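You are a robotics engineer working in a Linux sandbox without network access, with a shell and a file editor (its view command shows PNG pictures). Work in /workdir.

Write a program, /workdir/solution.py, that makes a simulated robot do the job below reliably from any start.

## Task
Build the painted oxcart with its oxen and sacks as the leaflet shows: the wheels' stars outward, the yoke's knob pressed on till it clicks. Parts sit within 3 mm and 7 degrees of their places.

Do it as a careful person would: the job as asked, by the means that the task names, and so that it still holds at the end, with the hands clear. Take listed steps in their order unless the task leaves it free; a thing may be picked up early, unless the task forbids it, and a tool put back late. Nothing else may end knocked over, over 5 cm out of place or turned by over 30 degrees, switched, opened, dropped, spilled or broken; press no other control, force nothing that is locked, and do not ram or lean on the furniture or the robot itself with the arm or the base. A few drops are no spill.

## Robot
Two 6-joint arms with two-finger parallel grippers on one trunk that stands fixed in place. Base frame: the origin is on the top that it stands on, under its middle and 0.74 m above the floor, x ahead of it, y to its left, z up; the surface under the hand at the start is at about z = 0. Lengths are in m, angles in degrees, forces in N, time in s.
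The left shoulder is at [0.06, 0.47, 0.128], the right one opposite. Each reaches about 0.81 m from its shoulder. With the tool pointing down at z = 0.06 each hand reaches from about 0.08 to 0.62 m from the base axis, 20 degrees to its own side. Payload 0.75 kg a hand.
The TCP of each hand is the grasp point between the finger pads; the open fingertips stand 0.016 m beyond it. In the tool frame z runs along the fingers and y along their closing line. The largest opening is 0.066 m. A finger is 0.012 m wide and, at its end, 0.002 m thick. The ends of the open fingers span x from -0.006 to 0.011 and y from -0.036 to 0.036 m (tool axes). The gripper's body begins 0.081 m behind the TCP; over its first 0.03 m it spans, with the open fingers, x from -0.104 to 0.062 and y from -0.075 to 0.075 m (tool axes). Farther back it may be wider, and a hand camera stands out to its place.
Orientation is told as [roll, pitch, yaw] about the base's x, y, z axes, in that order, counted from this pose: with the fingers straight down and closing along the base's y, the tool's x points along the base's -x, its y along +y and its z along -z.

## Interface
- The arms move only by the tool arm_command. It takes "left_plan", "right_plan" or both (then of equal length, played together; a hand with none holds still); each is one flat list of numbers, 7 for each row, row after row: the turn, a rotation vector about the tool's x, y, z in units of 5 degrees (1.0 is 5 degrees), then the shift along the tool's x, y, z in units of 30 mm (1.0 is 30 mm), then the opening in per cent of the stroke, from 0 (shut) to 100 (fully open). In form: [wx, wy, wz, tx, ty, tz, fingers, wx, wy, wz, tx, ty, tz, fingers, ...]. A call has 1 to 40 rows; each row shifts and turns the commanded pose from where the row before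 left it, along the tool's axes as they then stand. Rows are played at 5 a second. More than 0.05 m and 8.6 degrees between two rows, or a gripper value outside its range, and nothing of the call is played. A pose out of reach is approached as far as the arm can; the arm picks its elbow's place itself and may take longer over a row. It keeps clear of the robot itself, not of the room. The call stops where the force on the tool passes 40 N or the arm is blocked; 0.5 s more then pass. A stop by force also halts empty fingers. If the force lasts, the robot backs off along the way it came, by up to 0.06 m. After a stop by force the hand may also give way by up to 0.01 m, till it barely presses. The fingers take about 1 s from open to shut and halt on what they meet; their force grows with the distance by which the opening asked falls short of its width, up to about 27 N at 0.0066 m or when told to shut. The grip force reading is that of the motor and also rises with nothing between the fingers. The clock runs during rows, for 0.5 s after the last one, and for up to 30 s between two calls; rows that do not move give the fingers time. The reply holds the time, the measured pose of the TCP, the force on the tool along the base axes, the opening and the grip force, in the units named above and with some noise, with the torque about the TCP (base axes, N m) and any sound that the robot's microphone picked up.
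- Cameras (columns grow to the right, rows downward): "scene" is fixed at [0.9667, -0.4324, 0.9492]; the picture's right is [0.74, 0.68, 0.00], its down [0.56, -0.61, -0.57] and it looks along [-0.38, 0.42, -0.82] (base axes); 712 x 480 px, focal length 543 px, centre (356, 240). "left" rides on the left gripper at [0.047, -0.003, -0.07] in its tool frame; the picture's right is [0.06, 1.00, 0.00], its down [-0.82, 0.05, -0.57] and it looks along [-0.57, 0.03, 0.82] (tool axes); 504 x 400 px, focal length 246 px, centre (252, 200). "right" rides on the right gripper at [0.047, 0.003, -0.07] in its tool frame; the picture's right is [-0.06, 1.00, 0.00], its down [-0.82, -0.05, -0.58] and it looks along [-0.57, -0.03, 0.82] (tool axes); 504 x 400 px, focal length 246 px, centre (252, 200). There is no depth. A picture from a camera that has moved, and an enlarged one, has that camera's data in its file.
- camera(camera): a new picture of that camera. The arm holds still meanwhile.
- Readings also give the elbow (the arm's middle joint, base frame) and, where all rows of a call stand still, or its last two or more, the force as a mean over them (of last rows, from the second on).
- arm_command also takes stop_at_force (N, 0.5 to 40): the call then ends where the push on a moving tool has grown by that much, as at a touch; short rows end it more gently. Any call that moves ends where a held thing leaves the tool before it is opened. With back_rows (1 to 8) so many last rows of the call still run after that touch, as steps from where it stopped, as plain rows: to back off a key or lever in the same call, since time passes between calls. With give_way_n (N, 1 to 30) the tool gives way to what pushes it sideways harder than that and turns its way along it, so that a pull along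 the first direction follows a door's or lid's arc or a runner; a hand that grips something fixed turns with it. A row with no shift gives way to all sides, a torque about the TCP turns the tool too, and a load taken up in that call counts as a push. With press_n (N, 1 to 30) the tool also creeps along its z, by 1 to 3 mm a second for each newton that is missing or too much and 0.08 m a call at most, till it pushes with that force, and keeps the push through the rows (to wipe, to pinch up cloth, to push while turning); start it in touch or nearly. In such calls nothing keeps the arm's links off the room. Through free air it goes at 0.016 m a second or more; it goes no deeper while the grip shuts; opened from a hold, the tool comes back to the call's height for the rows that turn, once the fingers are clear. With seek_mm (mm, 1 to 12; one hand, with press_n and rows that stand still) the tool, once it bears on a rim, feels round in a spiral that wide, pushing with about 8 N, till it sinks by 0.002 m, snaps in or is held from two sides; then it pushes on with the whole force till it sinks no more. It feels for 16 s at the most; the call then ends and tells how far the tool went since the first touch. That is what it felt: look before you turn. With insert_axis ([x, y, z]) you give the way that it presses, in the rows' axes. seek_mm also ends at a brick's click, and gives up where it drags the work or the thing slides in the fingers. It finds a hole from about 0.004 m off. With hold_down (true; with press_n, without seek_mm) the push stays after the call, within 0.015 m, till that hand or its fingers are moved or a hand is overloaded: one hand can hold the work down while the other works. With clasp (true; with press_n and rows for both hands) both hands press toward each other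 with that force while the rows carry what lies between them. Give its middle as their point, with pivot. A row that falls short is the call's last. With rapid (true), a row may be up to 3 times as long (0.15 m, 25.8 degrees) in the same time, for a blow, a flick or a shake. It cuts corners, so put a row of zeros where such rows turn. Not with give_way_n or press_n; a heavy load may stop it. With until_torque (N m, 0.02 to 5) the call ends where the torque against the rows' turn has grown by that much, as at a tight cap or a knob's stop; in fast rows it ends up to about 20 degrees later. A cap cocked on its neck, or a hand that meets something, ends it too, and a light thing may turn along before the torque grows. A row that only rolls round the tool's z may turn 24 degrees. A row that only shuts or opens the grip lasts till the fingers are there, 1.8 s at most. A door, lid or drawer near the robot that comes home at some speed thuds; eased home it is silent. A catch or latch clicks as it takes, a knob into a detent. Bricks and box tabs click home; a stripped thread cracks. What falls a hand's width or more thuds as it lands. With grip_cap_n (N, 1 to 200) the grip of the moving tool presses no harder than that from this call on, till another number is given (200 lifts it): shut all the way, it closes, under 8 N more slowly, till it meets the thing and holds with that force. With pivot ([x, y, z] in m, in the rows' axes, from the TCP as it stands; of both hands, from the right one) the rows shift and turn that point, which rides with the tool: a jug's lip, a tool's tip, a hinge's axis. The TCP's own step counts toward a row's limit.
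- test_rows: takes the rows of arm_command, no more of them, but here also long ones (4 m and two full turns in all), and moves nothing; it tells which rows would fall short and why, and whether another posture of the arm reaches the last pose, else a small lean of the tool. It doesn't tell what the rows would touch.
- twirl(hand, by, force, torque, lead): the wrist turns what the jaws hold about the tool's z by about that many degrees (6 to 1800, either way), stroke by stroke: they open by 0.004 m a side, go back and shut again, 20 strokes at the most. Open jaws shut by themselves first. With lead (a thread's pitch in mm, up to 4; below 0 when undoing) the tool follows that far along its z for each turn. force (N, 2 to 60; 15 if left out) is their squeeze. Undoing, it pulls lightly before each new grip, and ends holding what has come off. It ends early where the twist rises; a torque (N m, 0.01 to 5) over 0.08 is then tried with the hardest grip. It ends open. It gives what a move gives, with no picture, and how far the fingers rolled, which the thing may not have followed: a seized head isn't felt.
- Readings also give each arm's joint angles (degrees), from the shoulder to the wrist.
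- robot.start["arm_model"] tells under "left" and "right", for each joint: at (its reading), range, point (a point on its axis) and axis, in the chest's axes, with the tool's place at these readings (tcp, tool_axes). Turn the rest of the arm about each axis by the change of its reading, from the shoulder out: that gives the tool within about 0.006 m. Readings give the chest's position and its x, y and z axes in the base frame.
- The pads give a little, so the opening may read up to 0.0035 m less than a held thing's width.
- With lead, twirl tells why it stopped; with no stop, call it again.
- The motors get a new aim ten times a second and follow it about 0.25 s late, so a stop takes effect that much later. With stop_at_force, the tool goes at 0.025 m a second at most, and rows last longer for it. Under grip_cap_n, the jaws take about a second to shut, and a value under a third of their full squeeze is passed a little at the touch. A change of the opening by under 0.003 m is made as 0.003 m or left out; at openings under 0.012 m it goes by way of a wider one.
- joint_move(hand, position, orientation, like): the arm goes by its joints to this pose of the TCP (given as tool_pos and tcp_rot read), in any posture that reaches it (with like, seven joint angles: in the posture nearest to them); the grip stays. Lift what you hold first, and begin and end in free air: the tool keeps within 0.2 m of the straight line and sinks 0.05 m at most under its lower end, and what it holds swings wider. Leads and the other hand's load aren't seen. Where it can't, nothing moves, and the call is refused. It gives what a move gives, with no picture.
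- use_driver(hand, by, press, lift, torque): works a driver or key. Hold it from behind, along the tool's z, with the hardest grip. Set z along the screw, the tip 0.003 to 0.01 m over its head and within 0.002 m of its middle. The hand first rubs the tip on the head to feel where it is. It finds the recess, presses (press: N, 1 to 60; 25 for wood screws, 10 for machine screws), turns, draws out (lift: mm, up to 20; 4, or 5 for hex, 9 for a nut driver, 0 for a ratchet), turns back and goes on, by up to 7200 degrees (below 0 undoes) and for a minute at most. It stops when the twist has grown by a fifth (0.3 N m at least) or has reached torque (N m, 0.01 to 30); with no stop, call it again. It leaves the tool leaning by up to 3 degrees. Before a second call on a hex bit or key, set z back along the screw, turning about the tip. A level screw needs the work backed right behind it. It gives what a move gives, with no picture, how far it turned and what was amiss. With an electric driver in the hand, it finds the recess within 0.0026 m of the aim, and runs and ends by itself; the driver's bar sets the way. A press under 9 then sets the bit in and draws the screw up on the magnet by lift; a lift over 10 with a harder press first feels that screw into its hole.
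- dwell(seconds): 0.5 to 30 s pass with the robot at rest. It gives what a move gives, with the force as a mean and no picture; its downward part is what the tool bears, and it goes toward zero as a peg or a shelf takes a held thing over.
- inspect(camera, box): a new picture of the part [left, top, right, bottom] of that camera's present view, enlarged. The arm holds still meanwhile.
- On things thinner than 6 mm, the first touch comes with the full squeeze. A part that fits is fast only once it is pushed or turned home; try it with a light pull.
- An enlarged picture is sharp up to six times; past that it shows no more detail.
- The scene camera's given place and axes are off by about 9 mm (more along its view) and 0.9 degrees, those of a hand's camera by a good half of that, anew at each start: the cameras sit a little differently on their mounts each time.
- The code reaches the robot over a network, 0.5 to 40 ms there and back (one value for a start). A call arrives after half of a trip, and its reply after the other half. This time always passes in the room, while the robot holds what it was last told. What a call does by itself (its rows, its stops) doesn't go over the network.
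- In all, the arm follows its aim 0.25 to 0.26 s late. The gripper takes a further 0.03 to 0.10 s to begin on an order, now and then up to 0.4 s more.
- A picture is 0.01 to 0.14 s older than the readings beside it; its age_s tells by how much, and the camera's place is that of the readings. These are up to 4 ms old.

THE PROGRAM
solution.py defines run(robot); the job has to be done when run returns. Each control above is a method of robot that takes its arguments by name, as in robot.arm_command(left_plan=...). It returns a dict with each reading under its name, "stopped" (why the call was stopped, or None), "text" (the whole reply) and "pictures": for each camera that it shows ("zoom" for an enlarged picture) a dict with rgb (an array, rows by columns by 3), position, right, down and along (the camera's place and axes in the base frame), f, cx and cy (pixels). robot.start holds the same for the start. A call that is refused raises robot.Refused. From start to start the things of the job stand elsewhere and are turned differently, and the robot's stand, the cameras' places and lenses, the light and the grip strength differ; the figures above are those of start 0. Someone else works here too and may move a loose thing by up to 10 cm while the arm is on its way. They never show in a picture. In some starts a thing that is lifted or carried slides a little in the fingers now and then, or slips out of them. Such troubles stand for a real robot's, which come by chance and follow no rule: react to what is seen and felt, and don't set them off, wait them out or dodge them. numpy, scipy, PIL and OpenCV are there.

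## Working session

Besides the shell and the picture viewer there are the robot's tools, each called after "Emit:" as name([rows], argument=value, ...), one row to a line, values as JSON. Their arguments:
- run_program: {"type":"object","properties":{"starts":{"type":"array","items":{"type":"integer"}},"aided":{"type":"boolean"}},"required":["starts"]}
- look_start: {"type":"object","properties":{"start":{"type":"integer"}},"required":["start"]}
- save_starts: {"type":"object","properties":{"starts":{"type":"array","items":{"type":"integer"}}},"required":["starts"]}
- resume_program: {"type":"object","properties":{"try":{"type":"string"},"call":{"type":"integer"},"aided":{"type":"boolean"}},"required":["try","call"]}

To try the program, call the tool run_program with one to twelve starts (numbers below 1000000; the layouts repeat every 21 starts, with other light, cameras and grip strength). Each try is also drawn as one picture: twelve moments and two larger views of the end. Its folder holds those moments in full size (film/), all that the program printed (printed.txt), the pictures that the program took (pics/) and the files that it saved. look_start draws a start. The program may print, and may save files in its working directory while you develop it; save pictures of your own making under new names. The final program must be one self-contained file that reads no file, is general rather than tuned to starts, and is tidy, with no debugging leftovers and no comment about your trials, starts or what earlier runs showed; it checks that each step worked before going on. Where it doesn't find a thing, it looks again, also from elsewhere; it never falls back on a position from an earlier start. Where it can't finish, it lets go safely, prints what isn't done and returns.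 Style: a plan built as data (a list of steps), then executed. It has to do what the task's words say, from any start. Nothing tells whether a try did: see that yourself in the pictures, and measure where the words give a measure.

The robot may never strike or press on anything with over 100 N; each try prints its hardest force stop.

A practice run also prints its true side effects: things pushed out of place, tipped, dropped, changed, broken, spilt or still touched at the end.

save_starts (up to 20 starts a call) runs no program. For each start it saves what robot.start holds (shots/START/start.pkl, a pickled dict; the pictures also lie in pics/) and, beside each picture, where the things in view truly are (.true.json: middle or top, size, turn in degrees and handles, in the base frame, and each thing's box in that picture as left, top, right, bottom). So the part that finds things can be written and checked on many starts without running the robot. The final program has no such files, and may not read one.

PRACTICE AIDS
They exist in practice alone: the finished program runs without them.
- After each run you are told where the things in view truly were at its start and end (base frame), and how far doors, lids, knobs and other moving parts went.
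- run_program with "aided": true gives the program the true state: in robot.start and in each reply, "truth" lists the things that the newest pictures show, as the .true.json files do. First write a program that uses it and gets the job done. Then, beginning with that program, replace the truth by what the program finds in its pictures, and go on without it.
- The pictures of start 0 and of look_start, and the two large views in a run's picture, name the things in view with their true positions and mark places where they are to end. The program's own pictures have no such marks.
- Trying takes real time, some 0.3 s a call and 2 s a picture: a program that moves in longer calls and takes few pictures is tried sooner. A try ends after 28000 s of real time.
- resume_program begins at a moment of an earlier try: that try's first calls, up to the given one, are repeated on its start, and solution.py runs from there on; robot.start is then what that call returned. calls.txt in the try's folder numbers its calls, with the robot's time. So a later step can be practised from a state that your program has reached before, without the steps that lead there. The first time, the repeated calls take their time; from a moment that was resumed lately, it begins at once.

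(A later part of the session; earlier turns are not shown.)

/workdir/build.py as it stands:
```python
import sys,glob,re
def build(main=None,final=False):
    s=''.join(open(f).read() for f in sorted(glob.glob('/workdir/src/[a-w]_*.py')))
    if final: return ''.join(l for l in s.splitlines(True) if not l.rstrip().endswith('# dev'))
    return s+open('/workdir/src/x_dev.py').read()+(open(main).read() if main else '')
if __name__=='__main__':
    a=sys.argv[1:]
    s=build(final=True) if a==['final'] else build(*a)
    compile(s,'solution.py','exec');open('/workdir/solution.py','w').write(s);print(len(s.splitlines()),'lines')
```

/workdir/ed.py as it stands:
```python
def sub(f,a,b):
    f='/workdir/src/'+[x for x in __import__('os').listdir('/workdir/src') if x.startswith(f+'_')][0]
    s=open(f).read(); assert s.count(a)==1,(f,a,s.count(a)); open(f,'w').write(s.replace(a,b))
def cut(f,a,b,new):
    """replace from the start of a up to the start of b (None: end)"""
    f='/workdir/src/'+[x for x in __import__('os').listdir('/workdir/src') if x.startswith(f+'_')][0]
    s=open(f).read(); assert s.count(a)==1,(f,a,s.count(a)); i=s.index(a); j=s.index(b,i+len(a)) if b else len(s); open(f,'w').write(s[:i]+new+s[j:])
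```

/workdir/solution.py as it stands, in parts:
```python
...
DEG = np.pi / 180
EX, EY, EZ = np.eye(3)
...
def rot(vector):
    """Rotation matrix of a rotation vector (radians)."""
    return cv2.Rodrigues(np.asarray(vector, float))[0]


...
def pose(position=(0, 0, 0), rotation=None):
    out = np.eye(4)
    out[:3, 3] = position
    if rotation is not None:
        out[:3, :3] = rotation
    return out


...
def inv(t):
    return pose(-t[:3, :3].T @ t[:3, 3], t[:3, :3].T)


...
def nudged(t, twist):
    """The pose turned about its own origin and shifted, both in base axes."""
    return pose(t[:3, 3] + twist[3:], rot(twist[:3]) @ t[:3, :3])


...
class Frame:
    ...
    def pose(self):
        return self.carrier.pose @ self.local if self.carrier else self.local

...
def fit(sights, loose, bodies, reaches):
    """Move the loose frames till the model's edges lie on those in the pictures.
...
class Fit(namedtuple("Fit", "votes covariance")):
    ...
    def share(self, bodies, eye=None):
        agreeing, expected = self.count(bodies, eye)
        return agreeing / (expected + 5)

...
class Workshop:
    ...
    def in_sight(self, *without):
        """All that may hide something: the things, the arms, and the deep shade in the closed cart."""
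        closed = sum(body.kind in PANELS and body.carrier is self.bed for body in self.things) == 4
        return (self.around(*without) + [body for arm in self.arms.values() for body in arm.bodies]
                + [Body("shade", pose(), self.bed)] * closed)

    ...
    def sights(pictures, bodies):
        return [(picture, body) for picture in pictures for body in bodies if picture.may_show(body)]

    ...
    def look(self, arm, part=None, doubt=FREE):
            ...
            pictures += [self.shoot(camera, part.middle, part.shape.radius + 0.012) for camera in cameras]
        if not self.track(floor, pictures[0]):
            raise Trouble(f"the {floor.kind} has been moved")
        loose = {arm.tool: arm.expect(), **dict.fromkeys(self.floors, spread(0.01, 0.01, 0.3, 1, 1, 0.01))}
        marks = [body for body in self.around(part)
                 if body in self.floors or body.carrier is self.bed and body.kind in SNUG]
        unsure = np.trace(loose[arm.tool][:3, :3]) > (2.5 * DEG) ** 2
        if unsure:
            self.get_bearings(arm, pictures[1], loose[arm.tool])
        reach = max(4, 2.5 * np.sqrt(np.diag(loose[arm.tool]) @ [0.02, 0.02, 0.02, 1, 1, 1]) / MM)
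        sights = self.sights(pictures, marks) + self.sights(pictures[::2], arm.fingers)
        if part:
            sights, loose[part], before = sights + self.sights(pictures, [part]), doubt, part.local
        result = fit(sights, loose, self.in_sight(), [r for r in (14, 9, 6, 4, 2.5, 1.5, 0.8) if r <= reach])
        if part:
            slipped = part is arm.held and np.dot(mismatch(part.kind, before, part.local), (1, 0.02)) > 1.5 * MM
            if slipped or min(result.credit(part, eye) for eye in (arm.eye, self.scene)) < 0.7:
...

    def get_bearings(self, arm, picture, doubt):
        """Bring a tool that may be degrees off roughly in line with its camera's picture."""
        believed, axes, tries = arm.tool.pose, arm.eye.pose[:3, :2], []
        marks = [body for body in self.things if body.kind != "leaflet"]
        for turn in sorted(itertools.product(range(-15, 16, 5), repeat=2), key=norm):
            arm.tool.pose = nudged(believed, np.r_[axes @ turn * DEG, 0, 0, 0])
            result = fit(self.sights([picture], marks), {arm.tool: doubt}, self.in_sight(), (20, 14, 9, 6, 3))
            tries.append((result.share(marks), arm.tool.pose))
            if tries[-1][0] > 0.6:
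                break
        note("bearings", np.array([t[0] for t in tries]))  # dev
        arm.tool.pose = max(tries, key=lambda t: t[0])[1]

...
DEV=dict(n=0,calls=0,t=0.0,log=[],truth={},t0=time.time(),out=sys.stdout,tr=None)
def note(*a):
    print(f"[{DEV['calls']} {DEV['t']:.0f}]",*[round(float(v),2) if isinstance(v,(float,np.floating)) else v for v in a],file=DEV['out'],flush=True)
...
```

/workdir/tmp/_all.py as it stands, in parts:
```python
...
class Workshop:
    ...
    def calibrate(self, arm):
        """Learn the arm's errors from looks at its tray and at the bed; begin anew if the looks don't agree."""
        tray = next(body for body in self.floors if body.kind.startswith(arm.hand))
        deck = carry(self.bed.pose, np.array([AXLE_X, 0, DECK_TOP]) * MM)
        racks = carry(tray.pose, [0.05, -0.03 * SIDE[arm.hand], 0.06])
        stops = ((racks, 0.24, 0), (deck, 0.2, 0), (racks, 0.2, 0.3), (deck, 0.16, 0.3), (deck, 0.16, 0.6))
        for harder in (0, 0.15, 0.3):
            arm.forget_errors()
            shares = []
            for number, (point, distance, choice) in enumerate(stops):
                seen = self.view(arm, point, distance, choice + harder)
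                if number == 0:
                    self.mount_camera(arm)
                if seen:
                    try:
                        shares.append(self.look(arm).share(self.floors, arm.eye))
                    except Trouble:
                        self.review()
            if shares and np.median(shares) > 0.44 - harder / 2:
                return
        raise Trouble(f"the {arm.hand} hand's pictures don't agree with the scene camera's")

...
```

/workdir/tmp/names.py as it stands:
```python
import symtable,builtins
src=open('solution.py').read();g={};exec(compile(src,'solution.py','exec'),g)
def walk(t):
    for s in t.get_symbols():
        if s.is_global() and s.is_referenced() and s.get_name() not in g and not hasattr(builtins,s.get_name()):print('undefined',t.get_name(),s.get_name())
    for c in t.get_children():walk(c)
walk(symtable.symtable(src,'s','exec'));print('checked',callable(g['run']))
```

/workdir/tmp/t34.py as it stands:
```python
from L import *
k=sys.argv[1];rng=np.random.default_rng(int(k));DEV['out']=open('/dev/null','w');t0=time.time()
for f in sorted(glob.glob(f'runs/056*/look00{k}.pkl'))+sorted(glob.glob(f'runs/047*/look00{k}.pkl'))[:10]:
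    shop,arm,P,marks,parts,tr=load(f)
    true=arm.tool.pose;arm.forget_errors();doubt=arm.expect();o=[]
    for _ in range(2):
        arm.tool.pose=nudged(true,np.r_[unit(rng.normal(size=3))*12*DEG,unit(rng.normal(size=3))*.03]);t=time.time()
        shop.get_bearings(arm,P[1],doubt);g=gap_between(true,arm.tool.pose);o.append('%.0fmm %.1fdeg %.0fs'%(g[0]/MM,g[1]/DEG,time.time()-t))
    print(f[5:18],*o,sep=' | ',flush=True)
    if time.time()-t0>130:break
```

View /workdir/tmp/m1.png

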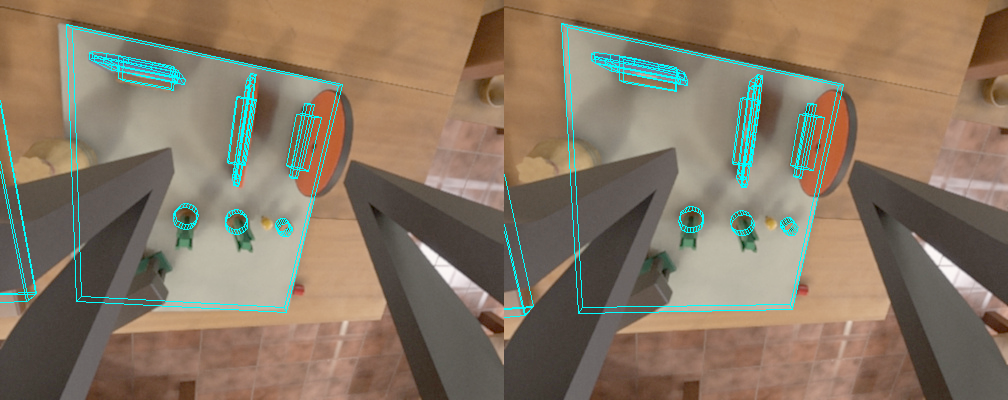

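```bash
cd /workdir && cat > tmp/ed19.py <<'E'
from ed import *
cut('h','    def get_bearings(','        note("bearings"','''    def get_bearings(self, arm, picture, doubt, floor):
        """Bring a tool that may be many degrees off in line with its camera's picture: pan it, then swing it round."""
        believed, axes, tries = arm.tool.pose, arm.eye.pose[:3, :2], []
        marks = [body for body in self.things if body.kind != "leaflet"]

        def fitted(tool):
            arm.tool.pose = tool
            result = fit(self.sights([picture], marks), {arm.tool: doubt}, self.in_sight(), (20, 14, 9, 6, 3))
            return result.share(marks), arm.tool.pose

        for turn in sorted(itertools.product(range(-15, 16, 5), repeat=2), key=norm):
            tries.append(fitted(nudged(believed, np.r_[axes @ turn * DEG, 0, 0, 0])))
            if tries[-1][0] > 0.7:
                break
        for axis in (EX, -EX, EY, -EY):
            swing = floor.pose @ pose(rotation=rot(axis * 4 * DEG)) @ inv(floor.pose)
            tries.append(fitted(swing @ max(tries, key=lambda t: t[0])[1]))
''')
sub('h','self.get_bearings(arm, pictures[1], loose[arm.tool])','self.get_bearings(arm, pictures[1], loose[arm.tool], floor)')
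sub('h','> 0.44 - harder / 2:','> 0.6 - harder:')
E
PYTHONPATH=. python3 tmp/ed19.py; sed -i 's/shop.get_bearings(arm,P\[1\],doubt)/shop.get_bearings(arm,P[1],doubt,shop.floors[1+(arm.hand=="right")])/; s/>130/>100/' tmp/t34.py; (./py tmp/t34.py 1 > tmp/o1.txt 2>&1 & ./py tmp/t34.py 6 > tmp/o2.txt 2>&1; wait); cat tmp/o1.txt tmp/o2.txt; python3 build.py final; awk 'length>120' solution.py; ./py tmp/names.py | tail -5; grep -n "shop.spot\|\.spot(\|identify(" solution.py
```

```text
056_start1047 | 2mm 0.3deg 10s | 2mm 0.4deg 10s
056_start143/ | 15mm 4.1deg 2s | 14mm 3.9deg 1s
056_start164/ | 1mm 0.2deg 1s | 1mm 0.2deg 4s
056_start165/ | 3mm 0.7deg 10s | 3mm 0.9deg 4s
056_start2040 | 2mm 0.3deg 2s | 2mm 0.3deg 1s
056_start2041 | 6mm 2.3deg 1s | 1mm 0.3deg 1s
056_start2042 | 1mm 0.3deg 3s | 2mm 0.4deg 2s
056_start2043 | 3mm 0.6deg 4s | 3mm 0.6deg 2s
047_start126/ | 0mm 0.1deg 2s | 0mm 0.1deg 11s
047_start127/ | 1mm 0.3deg 1s | 1mm 0.2deg 2s
047_start128/ | 0mm 0.1deg 3s | 0mm 0.1deg 5s
047_start130/ | 1mm 0.1deg 3s | 1mm 0.2deg 5s
047_start132/ | 1mm 0.1deg 1s | 1mm 0.1deg 1s
047_start134/ | 3mm 0.5deg 1s | 2mm 0.5deg 1s
047_start135/ | 1mm 0.2deg 3s | 1mm 0.2deg 1s
047_start136/ | 1mm 0.3deg 1s | 1mm 0.3deg 2s
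056_start1047 | 6mm 1.3deg 2s | 6mm 1.4deg 1s
056_start143/ | 1mm 0.1deg 1s | 1mm 0.1deg 1s
056_start164/ | 1mm 0.3deg 1s | 1mm 0.3deg 3s
056_start165/ | 2mm 0.5deg 3s | 2mm 0.5deg 3s
056_start2040 | 2mm 0.6deg 9s | 2mm 0.6deg 9s
056_start2041 | 2mm 0.5deg 5s | 4mm 1.1deg 5s
056_start2042 | 1mm 0.2deg 2s | 1mm 0.2deg 2s
056_start2043 | 1mm 0.3deg 6s | 1mm 0.3deg 1s
047_start126/ | 0mm 0.1deg 1s | 38mm 0.2deg 6s
047_start127/ | 1mm 0.2deg 1s | 1mm 0.2deg 3s
047_start128/ | 1mm 0.3deg 7s | 1mm 0.3deg 3s
047_start130/ | 2mm 0.4deg 8s | 2mm 0.4deg 3s
047_start132/ | 1mm 0.2deg 2s | 1mm 0.2deg 1s
047_start134/ | 1mm 0.1deg 1s | 1mm 0.1deg 2s
047_start135/ | 2mm 0.5deg 1s | 2mm 0.5deg 1s
047_start136/ | 2mm 0.5deg 1s | 2mm 0.5deg 1s
047_start138/ | 1mm 0.1deg 2s | 1mm 0.1deg 1s
047_start141/ | 2mm 0.5deg 1s | 2mm 0.5deg 4s
2530 lines
undefined top pieces
undefined top turn
undefined top s
undefined top y
checked True
852:def identify(pictures, body, spot, others, floors, propped, span=26):
1350:            quality, found = identify(pictures, body, place, others, self.floors, propped, span)
1364:            finds.append(identify([self.shoot(arm.hand)], body, near, self.in_sight(body), [], False)[1])
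1371:        finds = [self.spot(body, "scene", [near, *spots])]
1374:            finds.append(self.spot(body, "scene", grid, 7))
1376:            finds.append(self.spot(body, "scene", self.glance(body, near), 10))
1415:            quality, place = self.spot(part, camera, likely_spots(whole, part, self.in_sight(part), 5))
1431:        afresh = identify(pictures, part, part.middle, self.in_sight(part), self.floors, self.may_be_propped(part))[1]
```

```bash
cd /workdir && cp solution.py tmp/final_057.py && rm -rf tmp/src_057 && cp -r src tmp/src_057
python3 -c "import ast;ast.parse(open('/workdir/solution.py').read())" && grep -c "# dev\|note(\|DEV" solution.py
```

```text
0
```

Emit:
run_program(starts=[179,180,181,182,183,184,185,186,187,188,189,190])

```text
start 179: the program ran to its end; ended at 2135 s after 2312 calls; force stops 1, the hardest at 40 N; side effects: none; picture: runs/057_start179/film.png
truly, at the start (base frame, m): oxcart bed middle [0.553, 0.109, 0.056], turned 92.0 degrees; oxcart wheel middle [0.465, -0.309, 0.061], turned -90.0 degrees; linchpin middle [0.386, -0.221, 0.015], turned 179.0 degrees; grooved stake middle [0.57, -0.245, 0.045], turned 90.0 degrees; grooved stake middle [0.57, -0.185, 0.045], turned 90.0 degrees; cart side middle [0.465, -0.235, 0.034], turned -180.0 degrees; cart gate middle [0.425, -0.135, 0.04], turned 90.0 degrees; toy coffee sack middle [0.566, -0.07, 0.044], turned 127.0 degrees; white ox middle [0.689, -0.103, 0.05], turned 178.0 degrees; oxcart wheel middle [0.473, 0.488, 0.061], turned -86.0 degrees; linchpin middle [0.468, 0.317, 0.025], turned -99.0 degrees; grooved stake middle [0.581, 0.43, 0.045], turned 93.0 degrees; grooved stake middle [0.584, 0.37, 0.045], turned 93.0 degrees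; cart side middle [0.477, 0.415, 0.034], turned -177.0 degrees; cart gate middle [0.442, 0.313, 0.04], turned 93.0 degrees; toy coffee sack middle [0.494, 0.25, 0.044], turned -89.0 degrees
truly, at the end (base frame, m): oxcart bed middle [0.482, 0.027, 0.056], turned 73.0 degrees; oxcart wheel middle [0.391, -0.015, 0.069], turned 164.0 degrees; linchpin middle [0.387, -0.029, 0.074], turned -164.0 degrees; grooved stake middle [0.454, -0.007, 0.112], turned 73.0 degrees; grooved stake middle [0.343, 0.026, 0.112], turned 163.0 degrees; cart side middle [0.399, 0.009, 0.116], turned 164.0 degrees; cart gate middle [0.355, 0.064, 0.122], turned 73.0 degrees; toy coffee sack middle [0.383, 0.054, 0.126], turned 116.0 degrees; white ox middle [0.555, -0.036, 0.057], turned 74.0 degrees; oxcart wheel middle [0.428, 0.109, 0.068], turned 163.0 degrees; linchpin middle [0.433, 0.125, 0.074], turned -28.0 degrees; grooved stake middle [0.477, 0.07, 0.112], turned 73.0 degrees; grooved stake middle [0.366, 0.103, 0.112], turned -17.0 degrees; cart side middle [0.422, 0.086, 0.116], turned 163.0 degrees; cart gate middle [0.465, 0.031, 0.122], turned 74.0 degrees; toy coffee sack middle [0.436, 0.04, 0.126], turned -82.0 degrees
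front right stake: the stake lies otherwise than it seemed
leaflet: the right arm was stopped: stopped in row 5 (right hand): the force on the tool passed its limit at 40 N (the readings are from after the stop); the commanded pose is now the measured one
The oxcart is built.

start 180: the program ran to its end; ended at 1758 s after 1880 calls; force stops 0; side effects: none; picture: runs/057_start180/film.png
truly, at the start (base frame, m): oxcart bed middle [0.498, 0.082, 0.056], turned 92.0 degrees; oxcart wheel middle [0.391, -0.352, 0.061], turned -95.0 degrees; linchpin middle [0.496, -0.356, 0.027], turned 86.0 degrees; grooved stake middle [0.501, -0.296, 0.045], turned 86.0 degrees; grooved stake middle [0.505, -0.237, 0.045], turned 86.0 degrees; cart side middle [0.397, -0.279, 0.034], turned 176.0 degrees; cart gate middle [0.364, -0.176, 0.04], turned 86.0 degrees; toy coffee sack middle [0.445, -0.202, 0.044], turned 72.0 degrees; white ox middle [0.583, -0.137, 0.05], turned -9.0 degrees; oxcart wheel middle [0.387, 0.455, 0.061], turned -76.0 degrees; linchpin middle [0.585, 0.499, 0.025], turned -118.0 degrees; grooved stake middle [0.504, 0.419, 0.045], turned 104.0 degrees; grooved stake middle [0.518, 0.361, 0.045], turned 104.0 degrees; cart side middle [0.404, 0.384, 0.034], turned -166.0 degrees; cart gate middle [0.389, 0.277, 0.04], turned 104.0 degrees; toy coffee sack middle [0.532, 0.192, 0.025], turned -56.0 degrees
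truly, at the end (base frame, m): oxcart bed middle [0.408, 0.021, 0.056], turned 88.0 degrees; oxcart wheel middle [0.33, -0.04, 0.068], turned 178.0 degrees; linchpin middle [0.329, -0.056, 0.074], turned 162.0 degrees; grooved stake middle [0.39, -0.019, 0.112], turned 177.0 degrees; grooved stake middle [0.273, -0.013, 0.112], turned 177.0 degrees; cart side middle [0.331, -0.016, 0.116], turned 177.0 degrees; cart gate middle [0.275, 0.027, 0.122], turned 88.0 degrees; toy coffee sack middle [0.306, 0.024, 0.126], turned 70.0 degrees; white ox middle [0.495, -0.022, 0.057], turned 88.0 degrees; oxcart wheel middle [0.336, 0.089, 0.069], turned -2.0 degrees; linchpin middle [0.337, 0.104, 0.074], turned 126.0 degrees; grooved stake middle [0.393, 0.061, 0.112], turned -2.0 degrees; grooved stake middle [0.277, 0.067, 0.112], turned -2.0 degrees; cart side middle [0.334, 0.064, 0.116], turned 177.0 degrees; cart gate middle [0.392, 0.021, 0.122], turned 88.0 degrees; toy coffee sack middle [0.36, 0.022, 0.126], turned -78.0 degrees
The oxcart is built.

start 181: the program ran to its end; ended at 2219 s after 2171 calls; force stops 0; side effects: none; picture: runs/057_start181/film.png
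truly, at the start (base frame, m): oxcart bed middle [0.525, 0.04, 0.056], turned -108.0 degrees; oxcart wheel middle [0.465, -0.358, 0.061], turned -91.0 degrees; linchpin middle [0.617, -0.285, 0.025], turned -136.0 degrees; grooved stake middle [0.57, -0.295, 0.045], turned 90.0 degrees; grooved stake middle [0.57, -0.235, 0.045], turned 90.0 degrees; cart side middle [0.465, -0.285, 0.034], turned -180.0 degrees; cart gate middle [0.425, -0.185, 0.04], turned 90.0 degrees; toy coffee sack middle [0.484, -0.217, 0.044], turned -137.0 degrees; white ox middle [0.662, -0.189, 0.05], turned -87.0 degrees; oxcart wheel middle [0.465, 0.459, 0.061], turned -92.0 degrees; linchpin middle [0.481, 0.207, 0.015], turned 156.0 degrees; grooved stake middle [0.57, 0.395, 0.045], turned 90.0 degrees; grooved stake middle [0.57, 0.335, 0.045], turned 90.0 degrees; cart side middle [0.465, 0.385, 0.034], turned -180.0 degrees; cart gate middle [0.425, 0.285, 0.04], turned 90.0 degrees; toy coffee sack middle [0.64, 0.44, 0.044], turned -69.0 degrees
truly, at the end (base frame, m): oxcart bed middle [0.46, 0.026, 0.056], turned -106.0 degrees; oxcart wheel middle [0.514, -0.056, 0.068], turned 164.0 degrees; linchpin middle [0.51, -0.071, 0.074], turned -72.0 degrees; grooved stake middle [0.577, -0.049, 0.112], turned 73.0 degrees; grooved stake middle [0.465, -0.017, 0.112], turned 74.0 degrees; cart side middle [0.521, -0.033, 0.116], turned 164.0 degrees; cart gate middle [0.587, -0.01, 0.122], turned 75.0 degrees; toy coffee sack middle [0.557, -0.002, 0.126], turned -17.0 degrees; white ox middle [0.386, 0.089, 0.057], turned -106.0 degrees; oxcart wheel middle [0.549, 0.067, 0.069], turned -15.0 degrees; linchpin middle [0.553, 0.082, 0.074], turned 40.0 degrees; grooved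 stake middle [0.487, 0.06, 0.112], turned 74.0 degrees; grooved stake middle [0.598, 0.028, 0.112], turned 164.0 degrees; cart side middle [0.542, 0.044, 0.116], turned 165.0 degrees; cart gate middle [0.475, 0.021, 0.122], turned -106.0 degrees; toy coffee sack middle [0.506, 0.013, 0.126], turned -144.0 degrees
black ox: the black ox isn't where it should be
The oxcart is built.

start 182: the program ran to its end; ended at 1953 s after 1944 calls; force stops 0; side effects: none; picture: runs/057_start182/film.png
truly, at the start (base frame, m): oxcart bed middle [0.471, -0.019, 0.056], turned -79.0 degrees; oxcart wheel middle [0.402, -0.409, 0.061], turned -93.0 degrees; linchpin middle [0.558, -0.393, 0.025], turned -52.0 degrees; grooved stake middle [0.508, -0.347, 0.045], turned 89.0 degrees; grooved stake middle [0.508, -0.287, 0.045], turned 89.0 degrees; cart side middle [0.403, -0.335, 0.034], turned 179.0 degrees; cart gate middle [0.364, -0.235, 0.04], turned 89.0 degrees; toy coffee sack middle [0.439, -0.231, 0.044], turned 89.0 degrees; white ox middle [0.55, -0.198, 0.05], turned -82.0 degrees; oxcart wheel middle [0.412, 0.414, 0.061], turned -88.0 degrees; linchpin middle [0.402, 0.259, 0.025], turned -109.0 degrees; grooved stake middle [0.518, 0.352, 0.045], turned 91.0 degrees; grooved stake middle [0.518, 0.292, 0.045], turned 91.0 degrees; cart side middle [0.413, 0.341, 0.034], turned -179.0 degrees; cart gate middle [0.374, 0.24, 0.04], turned 91.0 degrees; toy coffee sack middle [0.478, 0.243, 0.044], turned 84.0 degrees
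truly, at the end (base frame, m): oxcart bed middle [0.419, -0.024, 0.056], turned -104.0 degrees; oxcart wheel middle [0.477, -0.104, 0.068], turned 166.0 degrees; grooved stake middle [0.427, -0.067, 0.112], turned 76.0 degrees; grooved stake middle [0.539, -0.094, 0.112], turned 76.0 degrees; cart side middle [0.482, -0.08, 0.116], turned -14.0 degrees; cart gate middle [0.548, -0.055, 0.122], turned 76.0 degrees; toy coffee sack middle [0.517, -0.049, 0.126], turned 9.0 degrees; white ox middle [0.344, 0.035, 0.057], turned -104.0 degrees; oxcart wheel middle [0.507, 0.021, 0.068], turned -13.0 degrees; linchpin middle [0.511, 0.036, 0.074], turned -25.0 degrees; grooved stake middle [0.558, -0.016, 0.112], turned 76.0 degrees; grooved stake middle [0.445, 0.011, 0.112], turned 76.0 degrees; cart side middle [0.501, -0.003, 0.116], turned -14.0 degrees; cart gate middle [0.435, -0.028, 0.122], turned 77.0 degrees; toy coffee sack middle [0.464, -0.036, 0.126], turned 11.0 degrees; black ox middle [0.325, -0.042, 0.057], turned -104.0 degrees
white ox: the right arm was stopped: stopped in row 1 (right hand): the held thing left the tool; the commanded pose is now the measured one
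The oxcart is built.

start 183: the program ran to its end; ended at 1759 s after 1936 calls; force stops 0; side effects: none; picture: runs/057_start183/film.png
truly, at the start (base frame, m): oxcart bed middle [0.494, 0.006, 0.056], turned 83.0 degrees; oxcart wheel middle [0.389, -0.397, 0.061], turned -98.0 degrees; linchpin middle [0.479, -0.307, 0.025], turned -92.0 degrees; grooved stake middle [0.501, -0.348, 0.045], turned 83.0 degrees; grooved stake middle [0.509, -0.288, 0.045], turned 83.0 degrees; cart side middle [0.399, -0.324, 0.034], turned 173.0 degrees; cart gate middle [0.372, -0.22, 0.04], turned 83.0 degrees; toy coffee sack middle [0.465, -0.213, 0.044], turned 92.0 degrees; white ox middle [0.628, -0.19, 0.05], turned 39.0 degrees; oxcart wheel middle [0.443, 0.397, 0.061], turned -90.0 degrees; linchpin middle [0.474, 0.437, 0.015], turned 43.0 degrees; grooved stake middle [0.548, 0.334, 0.045], turned 90.0 degrees; grooved stake middle [0.548, 0.274, 0.045], turned 90.0 degrees; cart side middle [0.443, 0.324, 0.034], turned 180.0 degrees; cart gate middle [0.403, 0.224, 0.04], turned 90.0 degrees; toy coffee sack middle [0.575, 0.21, 0.044], turned -14.0 degrees
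truly, at the end (base frame, m): oxcart bed middle [0.427, 0.001, 0.056], turned 88.0 degrees; oxcart wheel middle [0.349, -0.06, 0.068], turned 178.0 degrees; linchpin middle [0.348, -0.075, 0.074], turned -40.0 degrees; grooved stake middle [0.409, -0.039, 0.112], turned 178.0 degrees; grooved stake middle [0.293, -0.033, 0.112], turned 178.0 degrees; cart side middle [0.351, -0.036, 0.116], turned 178.0 degrees; cart gate middle [0.41, 0.002, 0.122], turned 88.0 degrees; toy coffee sack middle [0.378, 0.003, 0.126], turned 80.0 degrees; white ox middle [0.513, -0.043, 0.057], turned 88.0 degrees; oxcart wheel middle [0.355, 0.068, 0.068], turned -3.0 degrees; linchpin middle [0.355, 0.084, 0.074], turned -29.0 degrees; grooved stake middle [0.412, 0.042, 0.112], turned -2.0 degrees; grooved stake middle [0.296, 0.046, 0.112], turned -2.0 degrees; cart side middle [0.354, 0.044, 0.116], turned 178.0 degrees; cart gate middle [0.294, 0.006, 0.122], turned 88.0 degrees; toy coffee sack middle [0.324, 0.004, 0.126], turned -44.0 degrees
front sack: the sack isn't where it should be
The oxcart is built.

start 184: the program ran to its end; ended at 1792 s after 1834 calls; force stops 0; side effects: none; picture: runs/057_start184/film.png
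truly, at the start (base frame, m): oxcart bed middle [0.547, -0.018, 0.056], turned 90.0 degrees; oxcart wheel middle [0.472, -0.418, 0.061], turned -83.0 degrees; grooved stake middle [0.566, -0.34, 0.045], turned 98.0 degrees; grooved stake middle [0.558, -0.281, 0.045], turned 98.0 degrees; cart side middle [0.461, -0.346, 0.034], turned -172.0 degrees; cart gate middle [0.407, -0.252, 0.04], turned 98.0 degrees; toy coffee sack middle [0.506, -0.23, 0.044], turned 12.0 degrees; white ox middle [0.604, -0.191, 0.05], turned -99.0 degrees; oxcart wheel middle [0.479, 0.388, 0.061], turned -86.0 degrees; linchpin middle [0.496, 0.246, 0.025], turned -88.0 degrees; grooved stake middle [0.587, 0.329, 0.045], turned 92.0 degrees; grooved stake middle [0.589, 0.269, 0.045], turned 92.0 degrees; cart side middle [0.482, 0.315, 0.034], turned -178.0 degrees; cart gate middle [0.446, 0.213, 0.04], turned 92.0 degrees; toy coffee sack middle [0.544, 0.165, 0.044], turned 146.0 degrees; black ox middle [0.679, 0.198, 0.05], turned 64.0 degrees
truly, at the end (base frame, m): oxcart bed middle [0.426, -0.029, 0.056], turned 92.0 degrees; grooved stake middle [0.41, -0.069, 0.112], turned -175.0 degrees; grooved stake middle [0.294, -0.074, 0.112], turned -178.0 degrees; cart side middle [0.352, -0.072, 0.116], turned -178.0 degrees; cart gate middle [0.408, -0.029, 0.122], turned 92.0 degrees; toy coffee sack middle [0.376, -0.031, 0.126], turned 40.0 degrees; white ox middle [0.515, -0.066, 0.057], turned 92.0 degrees; oxcart wheel middle [0.348, 0.032, 0.069], turned 3.0 degrees; linchpin middle [0.347, 0.048, 0.074], turned -158.0 degrees; grooved stake middle [0.407, 0.01, 0.112], turned 2.0 degrees; grooved stake middle [0.292, 0.006, 0.112], turned 2.0 degrees; cart side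 middle [0.349, 0.008, 0.116], turned -178.0 degrees; cart gate middle [0.293, -0.035, 0.122], turned 92.0 degrees; toy coffee sack middle [0.323, -0.033, 0.126], turned 117.0 degrees; black ox middle [0.512, 0.014, 0.057], turned 92.0 degrees; ox yoke middle [0.541, -0.024, 0.099], turned -88.0 degrees
The oxcart is built.

start 185: the program ran to its end; ended at 1793 s after 1935 calls; force stops 0; side effects: none; picture: runs/057_start185/film.png
truly, at the start (base frame, m): oxcart bed middle [0.503, 0.015, 0.056], turned 93.0 degrees; oxcart wheel middle [0.415, -0.409, 0.061], turned -92.0 degrees; linchpin middle [0.328, -0.315, 0.015], turned 62.0 degrees; grooved stake middle [0.52, -0.345, 0.045], turned 90.0 degrees; grooved stake middle [0.52, -0.285, 0.045], turned 90.0 degrees; cart side middle [0.415, -0.335, 0.034], turned -180.0 degrees; cart gate middle [0.375, -0.235, 0.04], turned 90.0 degrees; toy coffee sack middle [0.431, -0.271, 0.044], turned -161.0 degrees; white ox middle [0.613, -0.242, 0.05], turned 134.0 degrees; oxcart wheel middle [0.422, 0.415, 0.061], turned -90.0 degrees; linchpin middle [0.518, 0.38, 0.025], turned 91.0 degrees; grooved stake middle [0.526, 0.349, 0.045], turned 89.0 degrees; grooved stake middle [0.524, 0.289, 0.045], turned 89.0 degrees; cart side middle [0.42, 0.342, 0.034], turned 179.0 degrees; cart gate middle [0.378, 0.243, 0.04], turned 89.0 degrees; toy coffee sack middle [0.467, 0.175, 0.044], turned -109.0 degrees
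truly, at the end (base frame, m): oxcart bed middle [0.416, 0.014, 0.056], turned 87.0 degrees; oxcart wheel middle [0.337, -0.045, 0.068], turned 176.0 degrees; linchpin middle [0.336, -0.061, 0.074], turned 113.0 degrees; grooved stake middle [0.397, -0.025, 0.112], turned 177.0 degrees; grooved stake middle [0.281, -0.018, 0.112], turned 176.0 degrees; cart side middle [0.339, -0.021, 0.116], turned 176.0 degrees; cart gate middle [0.284, 0.023, 0.122], turned 87.0 degrees; toy coffee sack middle [0.314, 0.022, 0.126], turned -98.0 degrees; white ox middle [0.501, -0.031, 0.057], turned 87.0 degrees; oxcart wheel middle [0.345, 0.082, 0.069], turned -3.0 degrees; linchpin middle [0.345, 0.099, 0.074], turned 89.0 degrees; grooved stake middle [0.402, 0.055, 0.112], turned -3.0 degrees; grooved stake middle [0.286, 0.062, 0.112], turned -3.0 degrees; cart side middle [0.344, 0.059, 0.116], turned 177.0 degrees; cart gate middle [0.399, 0.015, 0.122], turned 87.0 degrees; toy coffee sack middle [0.368, 0.017, 0.126], turned -140.0 degrees
black ox: the jaws don't get round the black ox
The oxcart is built.

start 186: the program ran to its end; ended at 1974 s after 2043 calls; force stops 0; side effects: none; picture: runs/057_start186/film.png
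truly, at the start (base frame, m): oxcart bed middle [0.494, -0.004, 0.056], turned 85.0 degrees; oxcart wheel middle [0.38, -0.408, 0.061], turned -95.0 degrees; linchpin middle [0.484, -0.381, 0.025], turned -86.0 degrees; grooved stake middle [0.489, -0.352, 0.045], turned 86.0 degrees; grooved stake middle [0.493, -0.292, 0.045], turned 86.0 degrees; cart side middle [0.385, -0.335, 0.034], turned 176.0 degrees; cart gate middle [0.351, -0.232, 0.04], turned 86.0 degrees; toy coffee sack middle [0.416, -0.175, 0.044], turned 35.0 degrees; white ox middle [0.582, -0.214, 0.05], turned -63.0 degrees; oxcart wheel middle [0.408, 0.397, 0.061], turned -91.0 degrees; linchpin middle [0.566, 0.374, 0.025], turned 19.0 degrees; grooved stake middle [0.515, 0.337, 0.045], turned 92.0 degrees; grooved stake middle [0.516, 0.277, 0.045], turned 92.0 degrees; cart side middle [0.41, 0.324, 0.034], turned -178.0 degrees; cart gate middle [0.373, 0.223, 0.04], turned 92.0 degrees; toy coffee sack middle [0.619, 0.31, 0.044], turned 72.0 degrees
truly, at the end (base frame, m): oxcart bed middle [0.41, -0.043, 0.056], turned 82.0 degrees; oxcart wheel middle [0.327, -0.095, 0.068], turned -8.0 degrees; linchpin middle [0.325, -0.111, 0.074], turned -132.0 degrees; grooved stake middle [0.388, -0.08, 0.112], turned 82.0 degrees; grooved stake middle [0.273, -0.063, 0.112], turned 172.0 degrees; cart side middle [0.331, -0.071, 0.116], turned 172.0 degrees; cart gate middle [0.279, -0.023, 0.122], turned 82.0 degrees; toy coffee sack middle [0.311, -0.029, 0.126], turned 40.0 degrees; white ox middle [0.491, -0.095, 0.057], turned 82.0 degrees; oxcart wheel middle [0.345, 0.032, 0.068], turned 172.0 degrees; grooved stake middle [0.399, -0.001, 0.112], turned -8.0 degrees; grooved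 stake middle [0.285, 0.016, 0.112], turned -8.0 degrees; cart side middle [0.342, 0.008, 0.116], turned 172.0 degrees; cart gate middle [0.394, -0.04, 0.122], turned 82.0 degrees; toy coffee sack middle [0.362, -0.036, 0.126], turned 10.0 degrees; black ox middle [0.503, -0.016, 0.057], turned 82.0 degrees
The oxcart is built.

start 187: the program ran to its end; ended at 2831 s after 2576 calls; force stops 3, the hardest at 41 N; side effects: none; picture: runs/057_start187/film.png
truly, at the start (base frame, m): oxcart bed middle [0.543, 0.062, 0.056], turned 84.0 degrees; oxcart wheel middle [0.461, -0.357, 0.061], turned -89.0 degrees; linchpin middle [0.566, -0.356, 0.027], turned 89.0 degrees; grooved stake middle [0.567, -0.296, 0.045], turned 89.0 degrees; grooved stake middle [0.569, -0.236, 0.045], turned 89.0 degrees; cart side middle [0.463, -0.284, 0.034], turned 179.0 degrees; cart gate middle [0.425, -0.183, 0.04], turned 89.0 degrees; toy coffee sack middle [0.583, -0.152, 0.044], turned -101.0 degrees; white ox middle [0.693, -0.129, 0.05], turned -10.0 degrees; oxcart wheel middle [0.458, 0.465, 0.061], turned -90.0 degrees; linchpin middle [0.53, 0.474, 0.025], turned 1.0 degrees; grooved stake middle [0.564, 0.403, 0.045], turned 91.0 degrees; grooved stake middle [0.565, 0.343, 0.045], turned 91.0 degrees; cart side middle [0.459, 0.391, 0.034], turned -179.0 degrees; cart gate middle [0.42, 0.291, 0.04], turned 91.0 degrees; toy coffee sack middle [0.65, 0.486, 0.044], turned 96.0 degrees
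truly, at the end (base frame, m): oxcart bed middle [0.415, 0.111, 0.056], turned 98.0 degrees; oxcart wheel middle [0.349, 0.036, 0.068], turned -172.0 degrees; linchpin middle [0.351, 0.022, 0.074], turned 177.0 degrees; grooved stake middle [0.403, 0.069, 0.112], turned -171.0 degrees; grooved stake middle [0.288, 0.054, 0.112], turned -172.0 degrees; cart side middle [0.345, 0.061, 0.116], turned -172.0 degrees; cart gate middle [0.283, 0.093, 0.122], turned 98.0 degrees; toy coffee sack middle [0.314, 0.097, 0.126], turned -49.0 degrees; white ox middle [0.507, 0.083, 0.057], turned 98.0 degrees; oxcart wheel middle [0.332, 0.164, 0.068], turned -172.0 degrees; linchpin middle [0.33, 0.18, 0.074], turned -80.0 degrees; grooved stake middle [0.392, 0.149, 0.112], turned 7.0 degrees; grooved stake middle [0.277, 0.133, 0.112], turned 8.0 degrees; cart side middle [0.334, 0.14, 0.116], turned -172.0 degrees; cart gate middle [0.398, 0.109, 0.122], turned 97.0 degrees; toy coffee sack middle [0.367, 0.105, 0.126], turned 71.0 degrees
white ox: the white ox has shifted in the fingers, which would be in the way
white ox: the right arm was stopped: stopped in row 5 (right hand): the held thing left the tool; the commanded pose is now the measured one
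white ox: the white ox isn't where it should be
white ox: no white ox is to be seen
white ox: the left arm was stopped: stopped in row 3 (left hand): the force on the tool passed its limit at 40 N (the readings are from after the stop); the commanded pose is now the measured one
white ox: the white ox isn't where it should be
white ox: the left arm was stopped: stopped in row 4 (left hand): the force on the tool passed its limit at 40 N (the readings are from after the stop); the commanded pose is now the measured one
white ox: the left arm was stopped: stopped in row 3 (left hand): the force on the tool passed its limit at 41 N (the readings are from after the stop); the commanded pose is now the measured one
black ox: the jaws don't get round the black ox
The oxcart is built.

start 188: the program ran to its end; ended at 2977 s after 2594 calls; force stops 0; side effects: none; picture: runs/057_start188/film.png
truly, at the start (base frame, m): oxcart bed middle [0.538, 0.009, 0.056], turned 91.0 degrees; oxcart wheel middle [0.465, -0.409, 0.061], turned -90.0 degrees; linchpin middle [0.377, -0.336, 0.015], turned 85.0 degrees; grooved stake middle [0.57, -0.345, 0.045], turned 90.0 degrees; grooved stake middle [0.57, -0.285, 0.045], turned 90.0 degrees; cart side middle [0.465, -0.335, 0.034], turned -180.0 degrees; cart gate middle [0.425, -0.235, 0.04], turned 90.0 degrees; toy coffee sack middle [0.53, -0.232, 0.044], turned -172.0 degrees; white ox middle [0.662, -0.213, 0.05], turned -49.0 degrees; oxcart wheel middle [0.474, 0.399, 0.061], turned -88.0 degrees; linchpin middle [0.523, 0.176, 0.025], turned 20.0 degrees; grooved stake middle [0.581, 0.339, 0.045], turned 92.0 degrees; grooved stake middle [0.583, 0.279, 0.045], turned 92.0 degrees; cart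 side middle [0.477, 0.326, 0.034], turned -178.0 degrees; cart gate middle [0.44, 0.224, 0.04], turned 92.0 degrees; toy coffee sack middle [0.499, 0.242, 0.044], turned 41.0 degrees
truly, at the end (base frame, m): oxcart bed middle [0.457, -0.068, 0.056], turned 89.0 degrees; oxcart wheel middle [0.381, -0.131, 0.068], turned 179.0 degrees; linchpin middle [0.381, -0.147, 0.074], turned 101.0 degrees; grooved stake middle [0.44, -0.108, 0.112], turned 89.0 degrees; grooved stake middle [0.324, -0.107, 0.112], turned 179.0 degrees; cart side middle [0.382, -0.107, 0.116], turned 179.0 degrees; cart gate middle [0.325, -0.066, 0.122], turned 89.0 degrees; toy coffee sack middle [0.409, -0.068, 0.126], turned -124.0 degrees; white ox middle [0.544, -0.109, 0.057], turned 89.0 degrees; oxcart wheel middle [0.383, -0.002, 0.068], turned -1.0 degrees; grooved stake middle [0.325, -0.027, 0.112], turned -1.0 degrees; grooved stake middle [0.44, -0.028, 0.112], turned -1.0 degrees; cart side middle [0.383, -0.027, 0.116], turned -1.0 degrees; cart gate middle [0.44, -0.067, 0.122], turned 89.0 degrees; toy coffee sack middle [0.356, -0.066, 0.126], turned -41.0 degrees; black ox middle [0.545, -0.029, 0.057], turned 89.0 degrees
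rear sack: no sack is to be seen
black ox: the black ox has shifted in the fingers, which would be in the way
The oxcart is built.

start 189: the program ran to its end; ended at 1647 s after 1992 calls; force stops 0; side effects: none; picture: runs/057_start189/film.png
truly, at the start (base frame, m): oxcart bed middle [0.479, 0.026, 0.056], turned 89.0 degrees; oxcart wheel middle [0.415, -0.359, 0.061], turned -89.0 degrees; linchpin middle [0.392, -0.241, 0.025], turned 144.0 degrees; grooved stake middle [0.52, -0.295, 0.045], turned 90.0 degrees; grooved stake middle [0.52, -0.235, 0.045], turned 90.0 degrees; cart side middle [0.415, -0.285, 0.034], turned -180.0 degrees; cart gate middle [0.375, -0.185, 0.04], turned 90.0 degrees; toy coffee sack middle [0.535, -0.181, 0.044], turned 7.0 degrees; white ox middle [0.651, -0.147, 0.05], turned 1.0 degrees; oxcart wheel middle [0.427, 0.467, 0.061], turned -91.0 degrees; linchpin middle [0.413, 0.316, 0.025], turned 91.0 degrees; grooved stake middle [0.528, 0.398, 0.045], turned 87.0 degrees; grooved stake middle [0.525, 0.338, 0.045], turned 87.0 degrees; cart side middle [0.423, 0.394, 0.034], turned 177.0 degrees; cart gate middle [0.377, 0.296, 0.04], turned 87.0 degrees; toy coffee sack middle [0.417, 0.157, 0.023], turned -178.0 degrees
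truly, at the end (base frame, m): oxcart bed middle [0.41, 0.006, 0.056], turned 87.0 degrees; oxcart wheel middle [0.331, -0.053, 0.068], turned 177.0 degrees; linchpin middle [0.331, -0.069, 0.074], turned 152.0 degrees; grooved stake middle [0.391, -0.032, 0.112], turned 87.0 degrees; grooved stake middle [0.275, -0.026, 0.112], turned 177.0 degrees; cart side middle [0.334, -0.029, 0.116], turned 177.0 degrees; cart gate middle [0.278, 0.015, 0.122], turned 87.0 degrees; toy coffee sack middle [0.308, 0.014, 0.126], turned 22.0 degrees; white ox middle [0.495, -0.038, 0.057], turned 87.0 degrees; oxcart wheel middle [0.338, 0.075, 0.068], turned -3.0 degrees; grooved stake middle [0.395, 0.048, 0.112], turned -3.0 degrees; grooved stake middle [0.279, 0.054, 0.112], turned 87.0 degrees; cart side middle [0.336, 0.05, 0.116], turned 177.0 degrees; cart gate middle [0.393, 0.008, 0.122], turned 87.0 degrees; toy coffee sack middle [0.362, 0.011, 0.126], turned 146.0 degrees; black ox middle [0.499, 0.042, 0.057], turned 87.0 degrees
left wheel: the left arm was stopped: stopped in row 2 (left hand): the arm was blocked (hand on something outside); the commanded pose is now the measured one
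left wheel: the left arm was stopped: stopped in row 4 (left hand): the arm was blocked (forearm on something outside); the commanded pose is now the measured one
knob: there is no way to move the part
knob: there is no way to move the part
knob: there is no way to move the part
knob: there is no way to move the part
knob: there is no way to move the part
knob: there is no way to move the part
knob: there is no way to move the part
knob: there is no way to move the part
knob: there is no way to move the part
knob: there is no way to move the part
knob: there is no way to move the part
knob: there is no way to move the part
knob: there is no way to move the part
knob: there is no way to move the part
knob: there is no way to move the part
knob: there is no way to move the part
knob: there is no way to move the part
knob: there is no way to move the part
knob: there is no way to move the part
knob: there is no way to move the part
knob: there is no way to move the part
knob: there is no way to move the part
knob: there is no way to move the part
knob: there is no way to move the part
knob: there is no way to move the part
knob: there is no way to move the part
knob: there is no way to move the part
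knob: there is no way to move the part
knob: there is no way to move the part
knob: there is no way to move the part
Not done: knob.

start 190: the program ran to its end; ended at 1687 s after 1794 calls; force stops 0; side effects: none; picture: runs/057_start190/film.png
truly, at the start (base frame, m): oxcart bed middle [0.512, -0.006, 0.056], turned 88.0 degrees; oxcart wheel middle [0.417, -0.414, 0.061], turned -92.0 degrees; linchpin middle [0.434, -0.284, 0.025], turned 4.0 degrees; grooved stake middle [0.523, -0.353, 0.045], turned 89.0 degrees; grooved stake middle [0.524, -0.293, 0.045], turned 89.0 degrees; cart side middle [0.418, -0.341, 0.034], turned 179.0 degrees; cart gate middle [0.38, -0.24, 0.04], turned 89.0 degrees; toy coffee sack middle [0.456, -0.217, 0.044], turned -159.0 degrees; white ox middle [0.597, -0.219, 0.05], turned -57.0 degrees; oxcart wheel middle [0.422, 0.402, 0.061], turned -87.0 degrees; linchpin middle [0.485, 0.446, 0.015], turned -55.0 degrees; grooved stake middle [0.53, 0.342, 0.045], turned 92.0 degrees; grooved stake middle [0.532, 0.282, 0.045], turned 92.0 degrees; cart side middle [0.425, 0.328, 0.034], turned -178.0 degrees; cart gate middle [0.389, 0.227, 0.04], turned 92.0 degrees; toy coffee sack middle [0.476, 0.266, 0.044], turned 65.0 degrees
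truly, at the end (base frame, m): oxcart bed middle [0.406, -0.01, 0.056], turned 96.0 degrees; oxcart wheel middle [0.337, -0.081, 0.069], turned 6.0 degrees; linchpin middle [0.339, -0.096, 0.074], turned 62.0 degrees; grooved stake middle [0.393, -0.052, 0.112], turned -174.0 degrees; grooved stake middle [0.277, -0.062, 0.112], turned -175.0 degrees; cart side middle [0.335, -0.057, 0.116], turned -175.0 degrees; cart gate middle [0.273, -0.022, 0.122], turned 95.0 degrees; toy coffee sack middle [0.303, -0.02, 0.126], turned -146.0 degrees; white ox middle [0.497, -0.041, 0.057], turned 96.0 degrees; oxcart wheel middle [0.325, 0.047, 0.069], turned -174.0 degrees; linchpin middle [0.323, 0.063, 0.074], turned -142.0 degrees; grooved stake middle [0.385, 0.028, 0.112], turned 5.0 degrees; grooved stake middle [0.27, 0.017, 0.112], turned 6.0 degrees; cart side middle [0.328, 0.023, 0.116], turned 5.0 degrees; cart gate middle [0.389, -0.012, 0.122], turned 95.0 degrees; toy coffee sack middle [0.357, -0.014, 0.126], turned 16.0 degrees
The oxcart is built.
```

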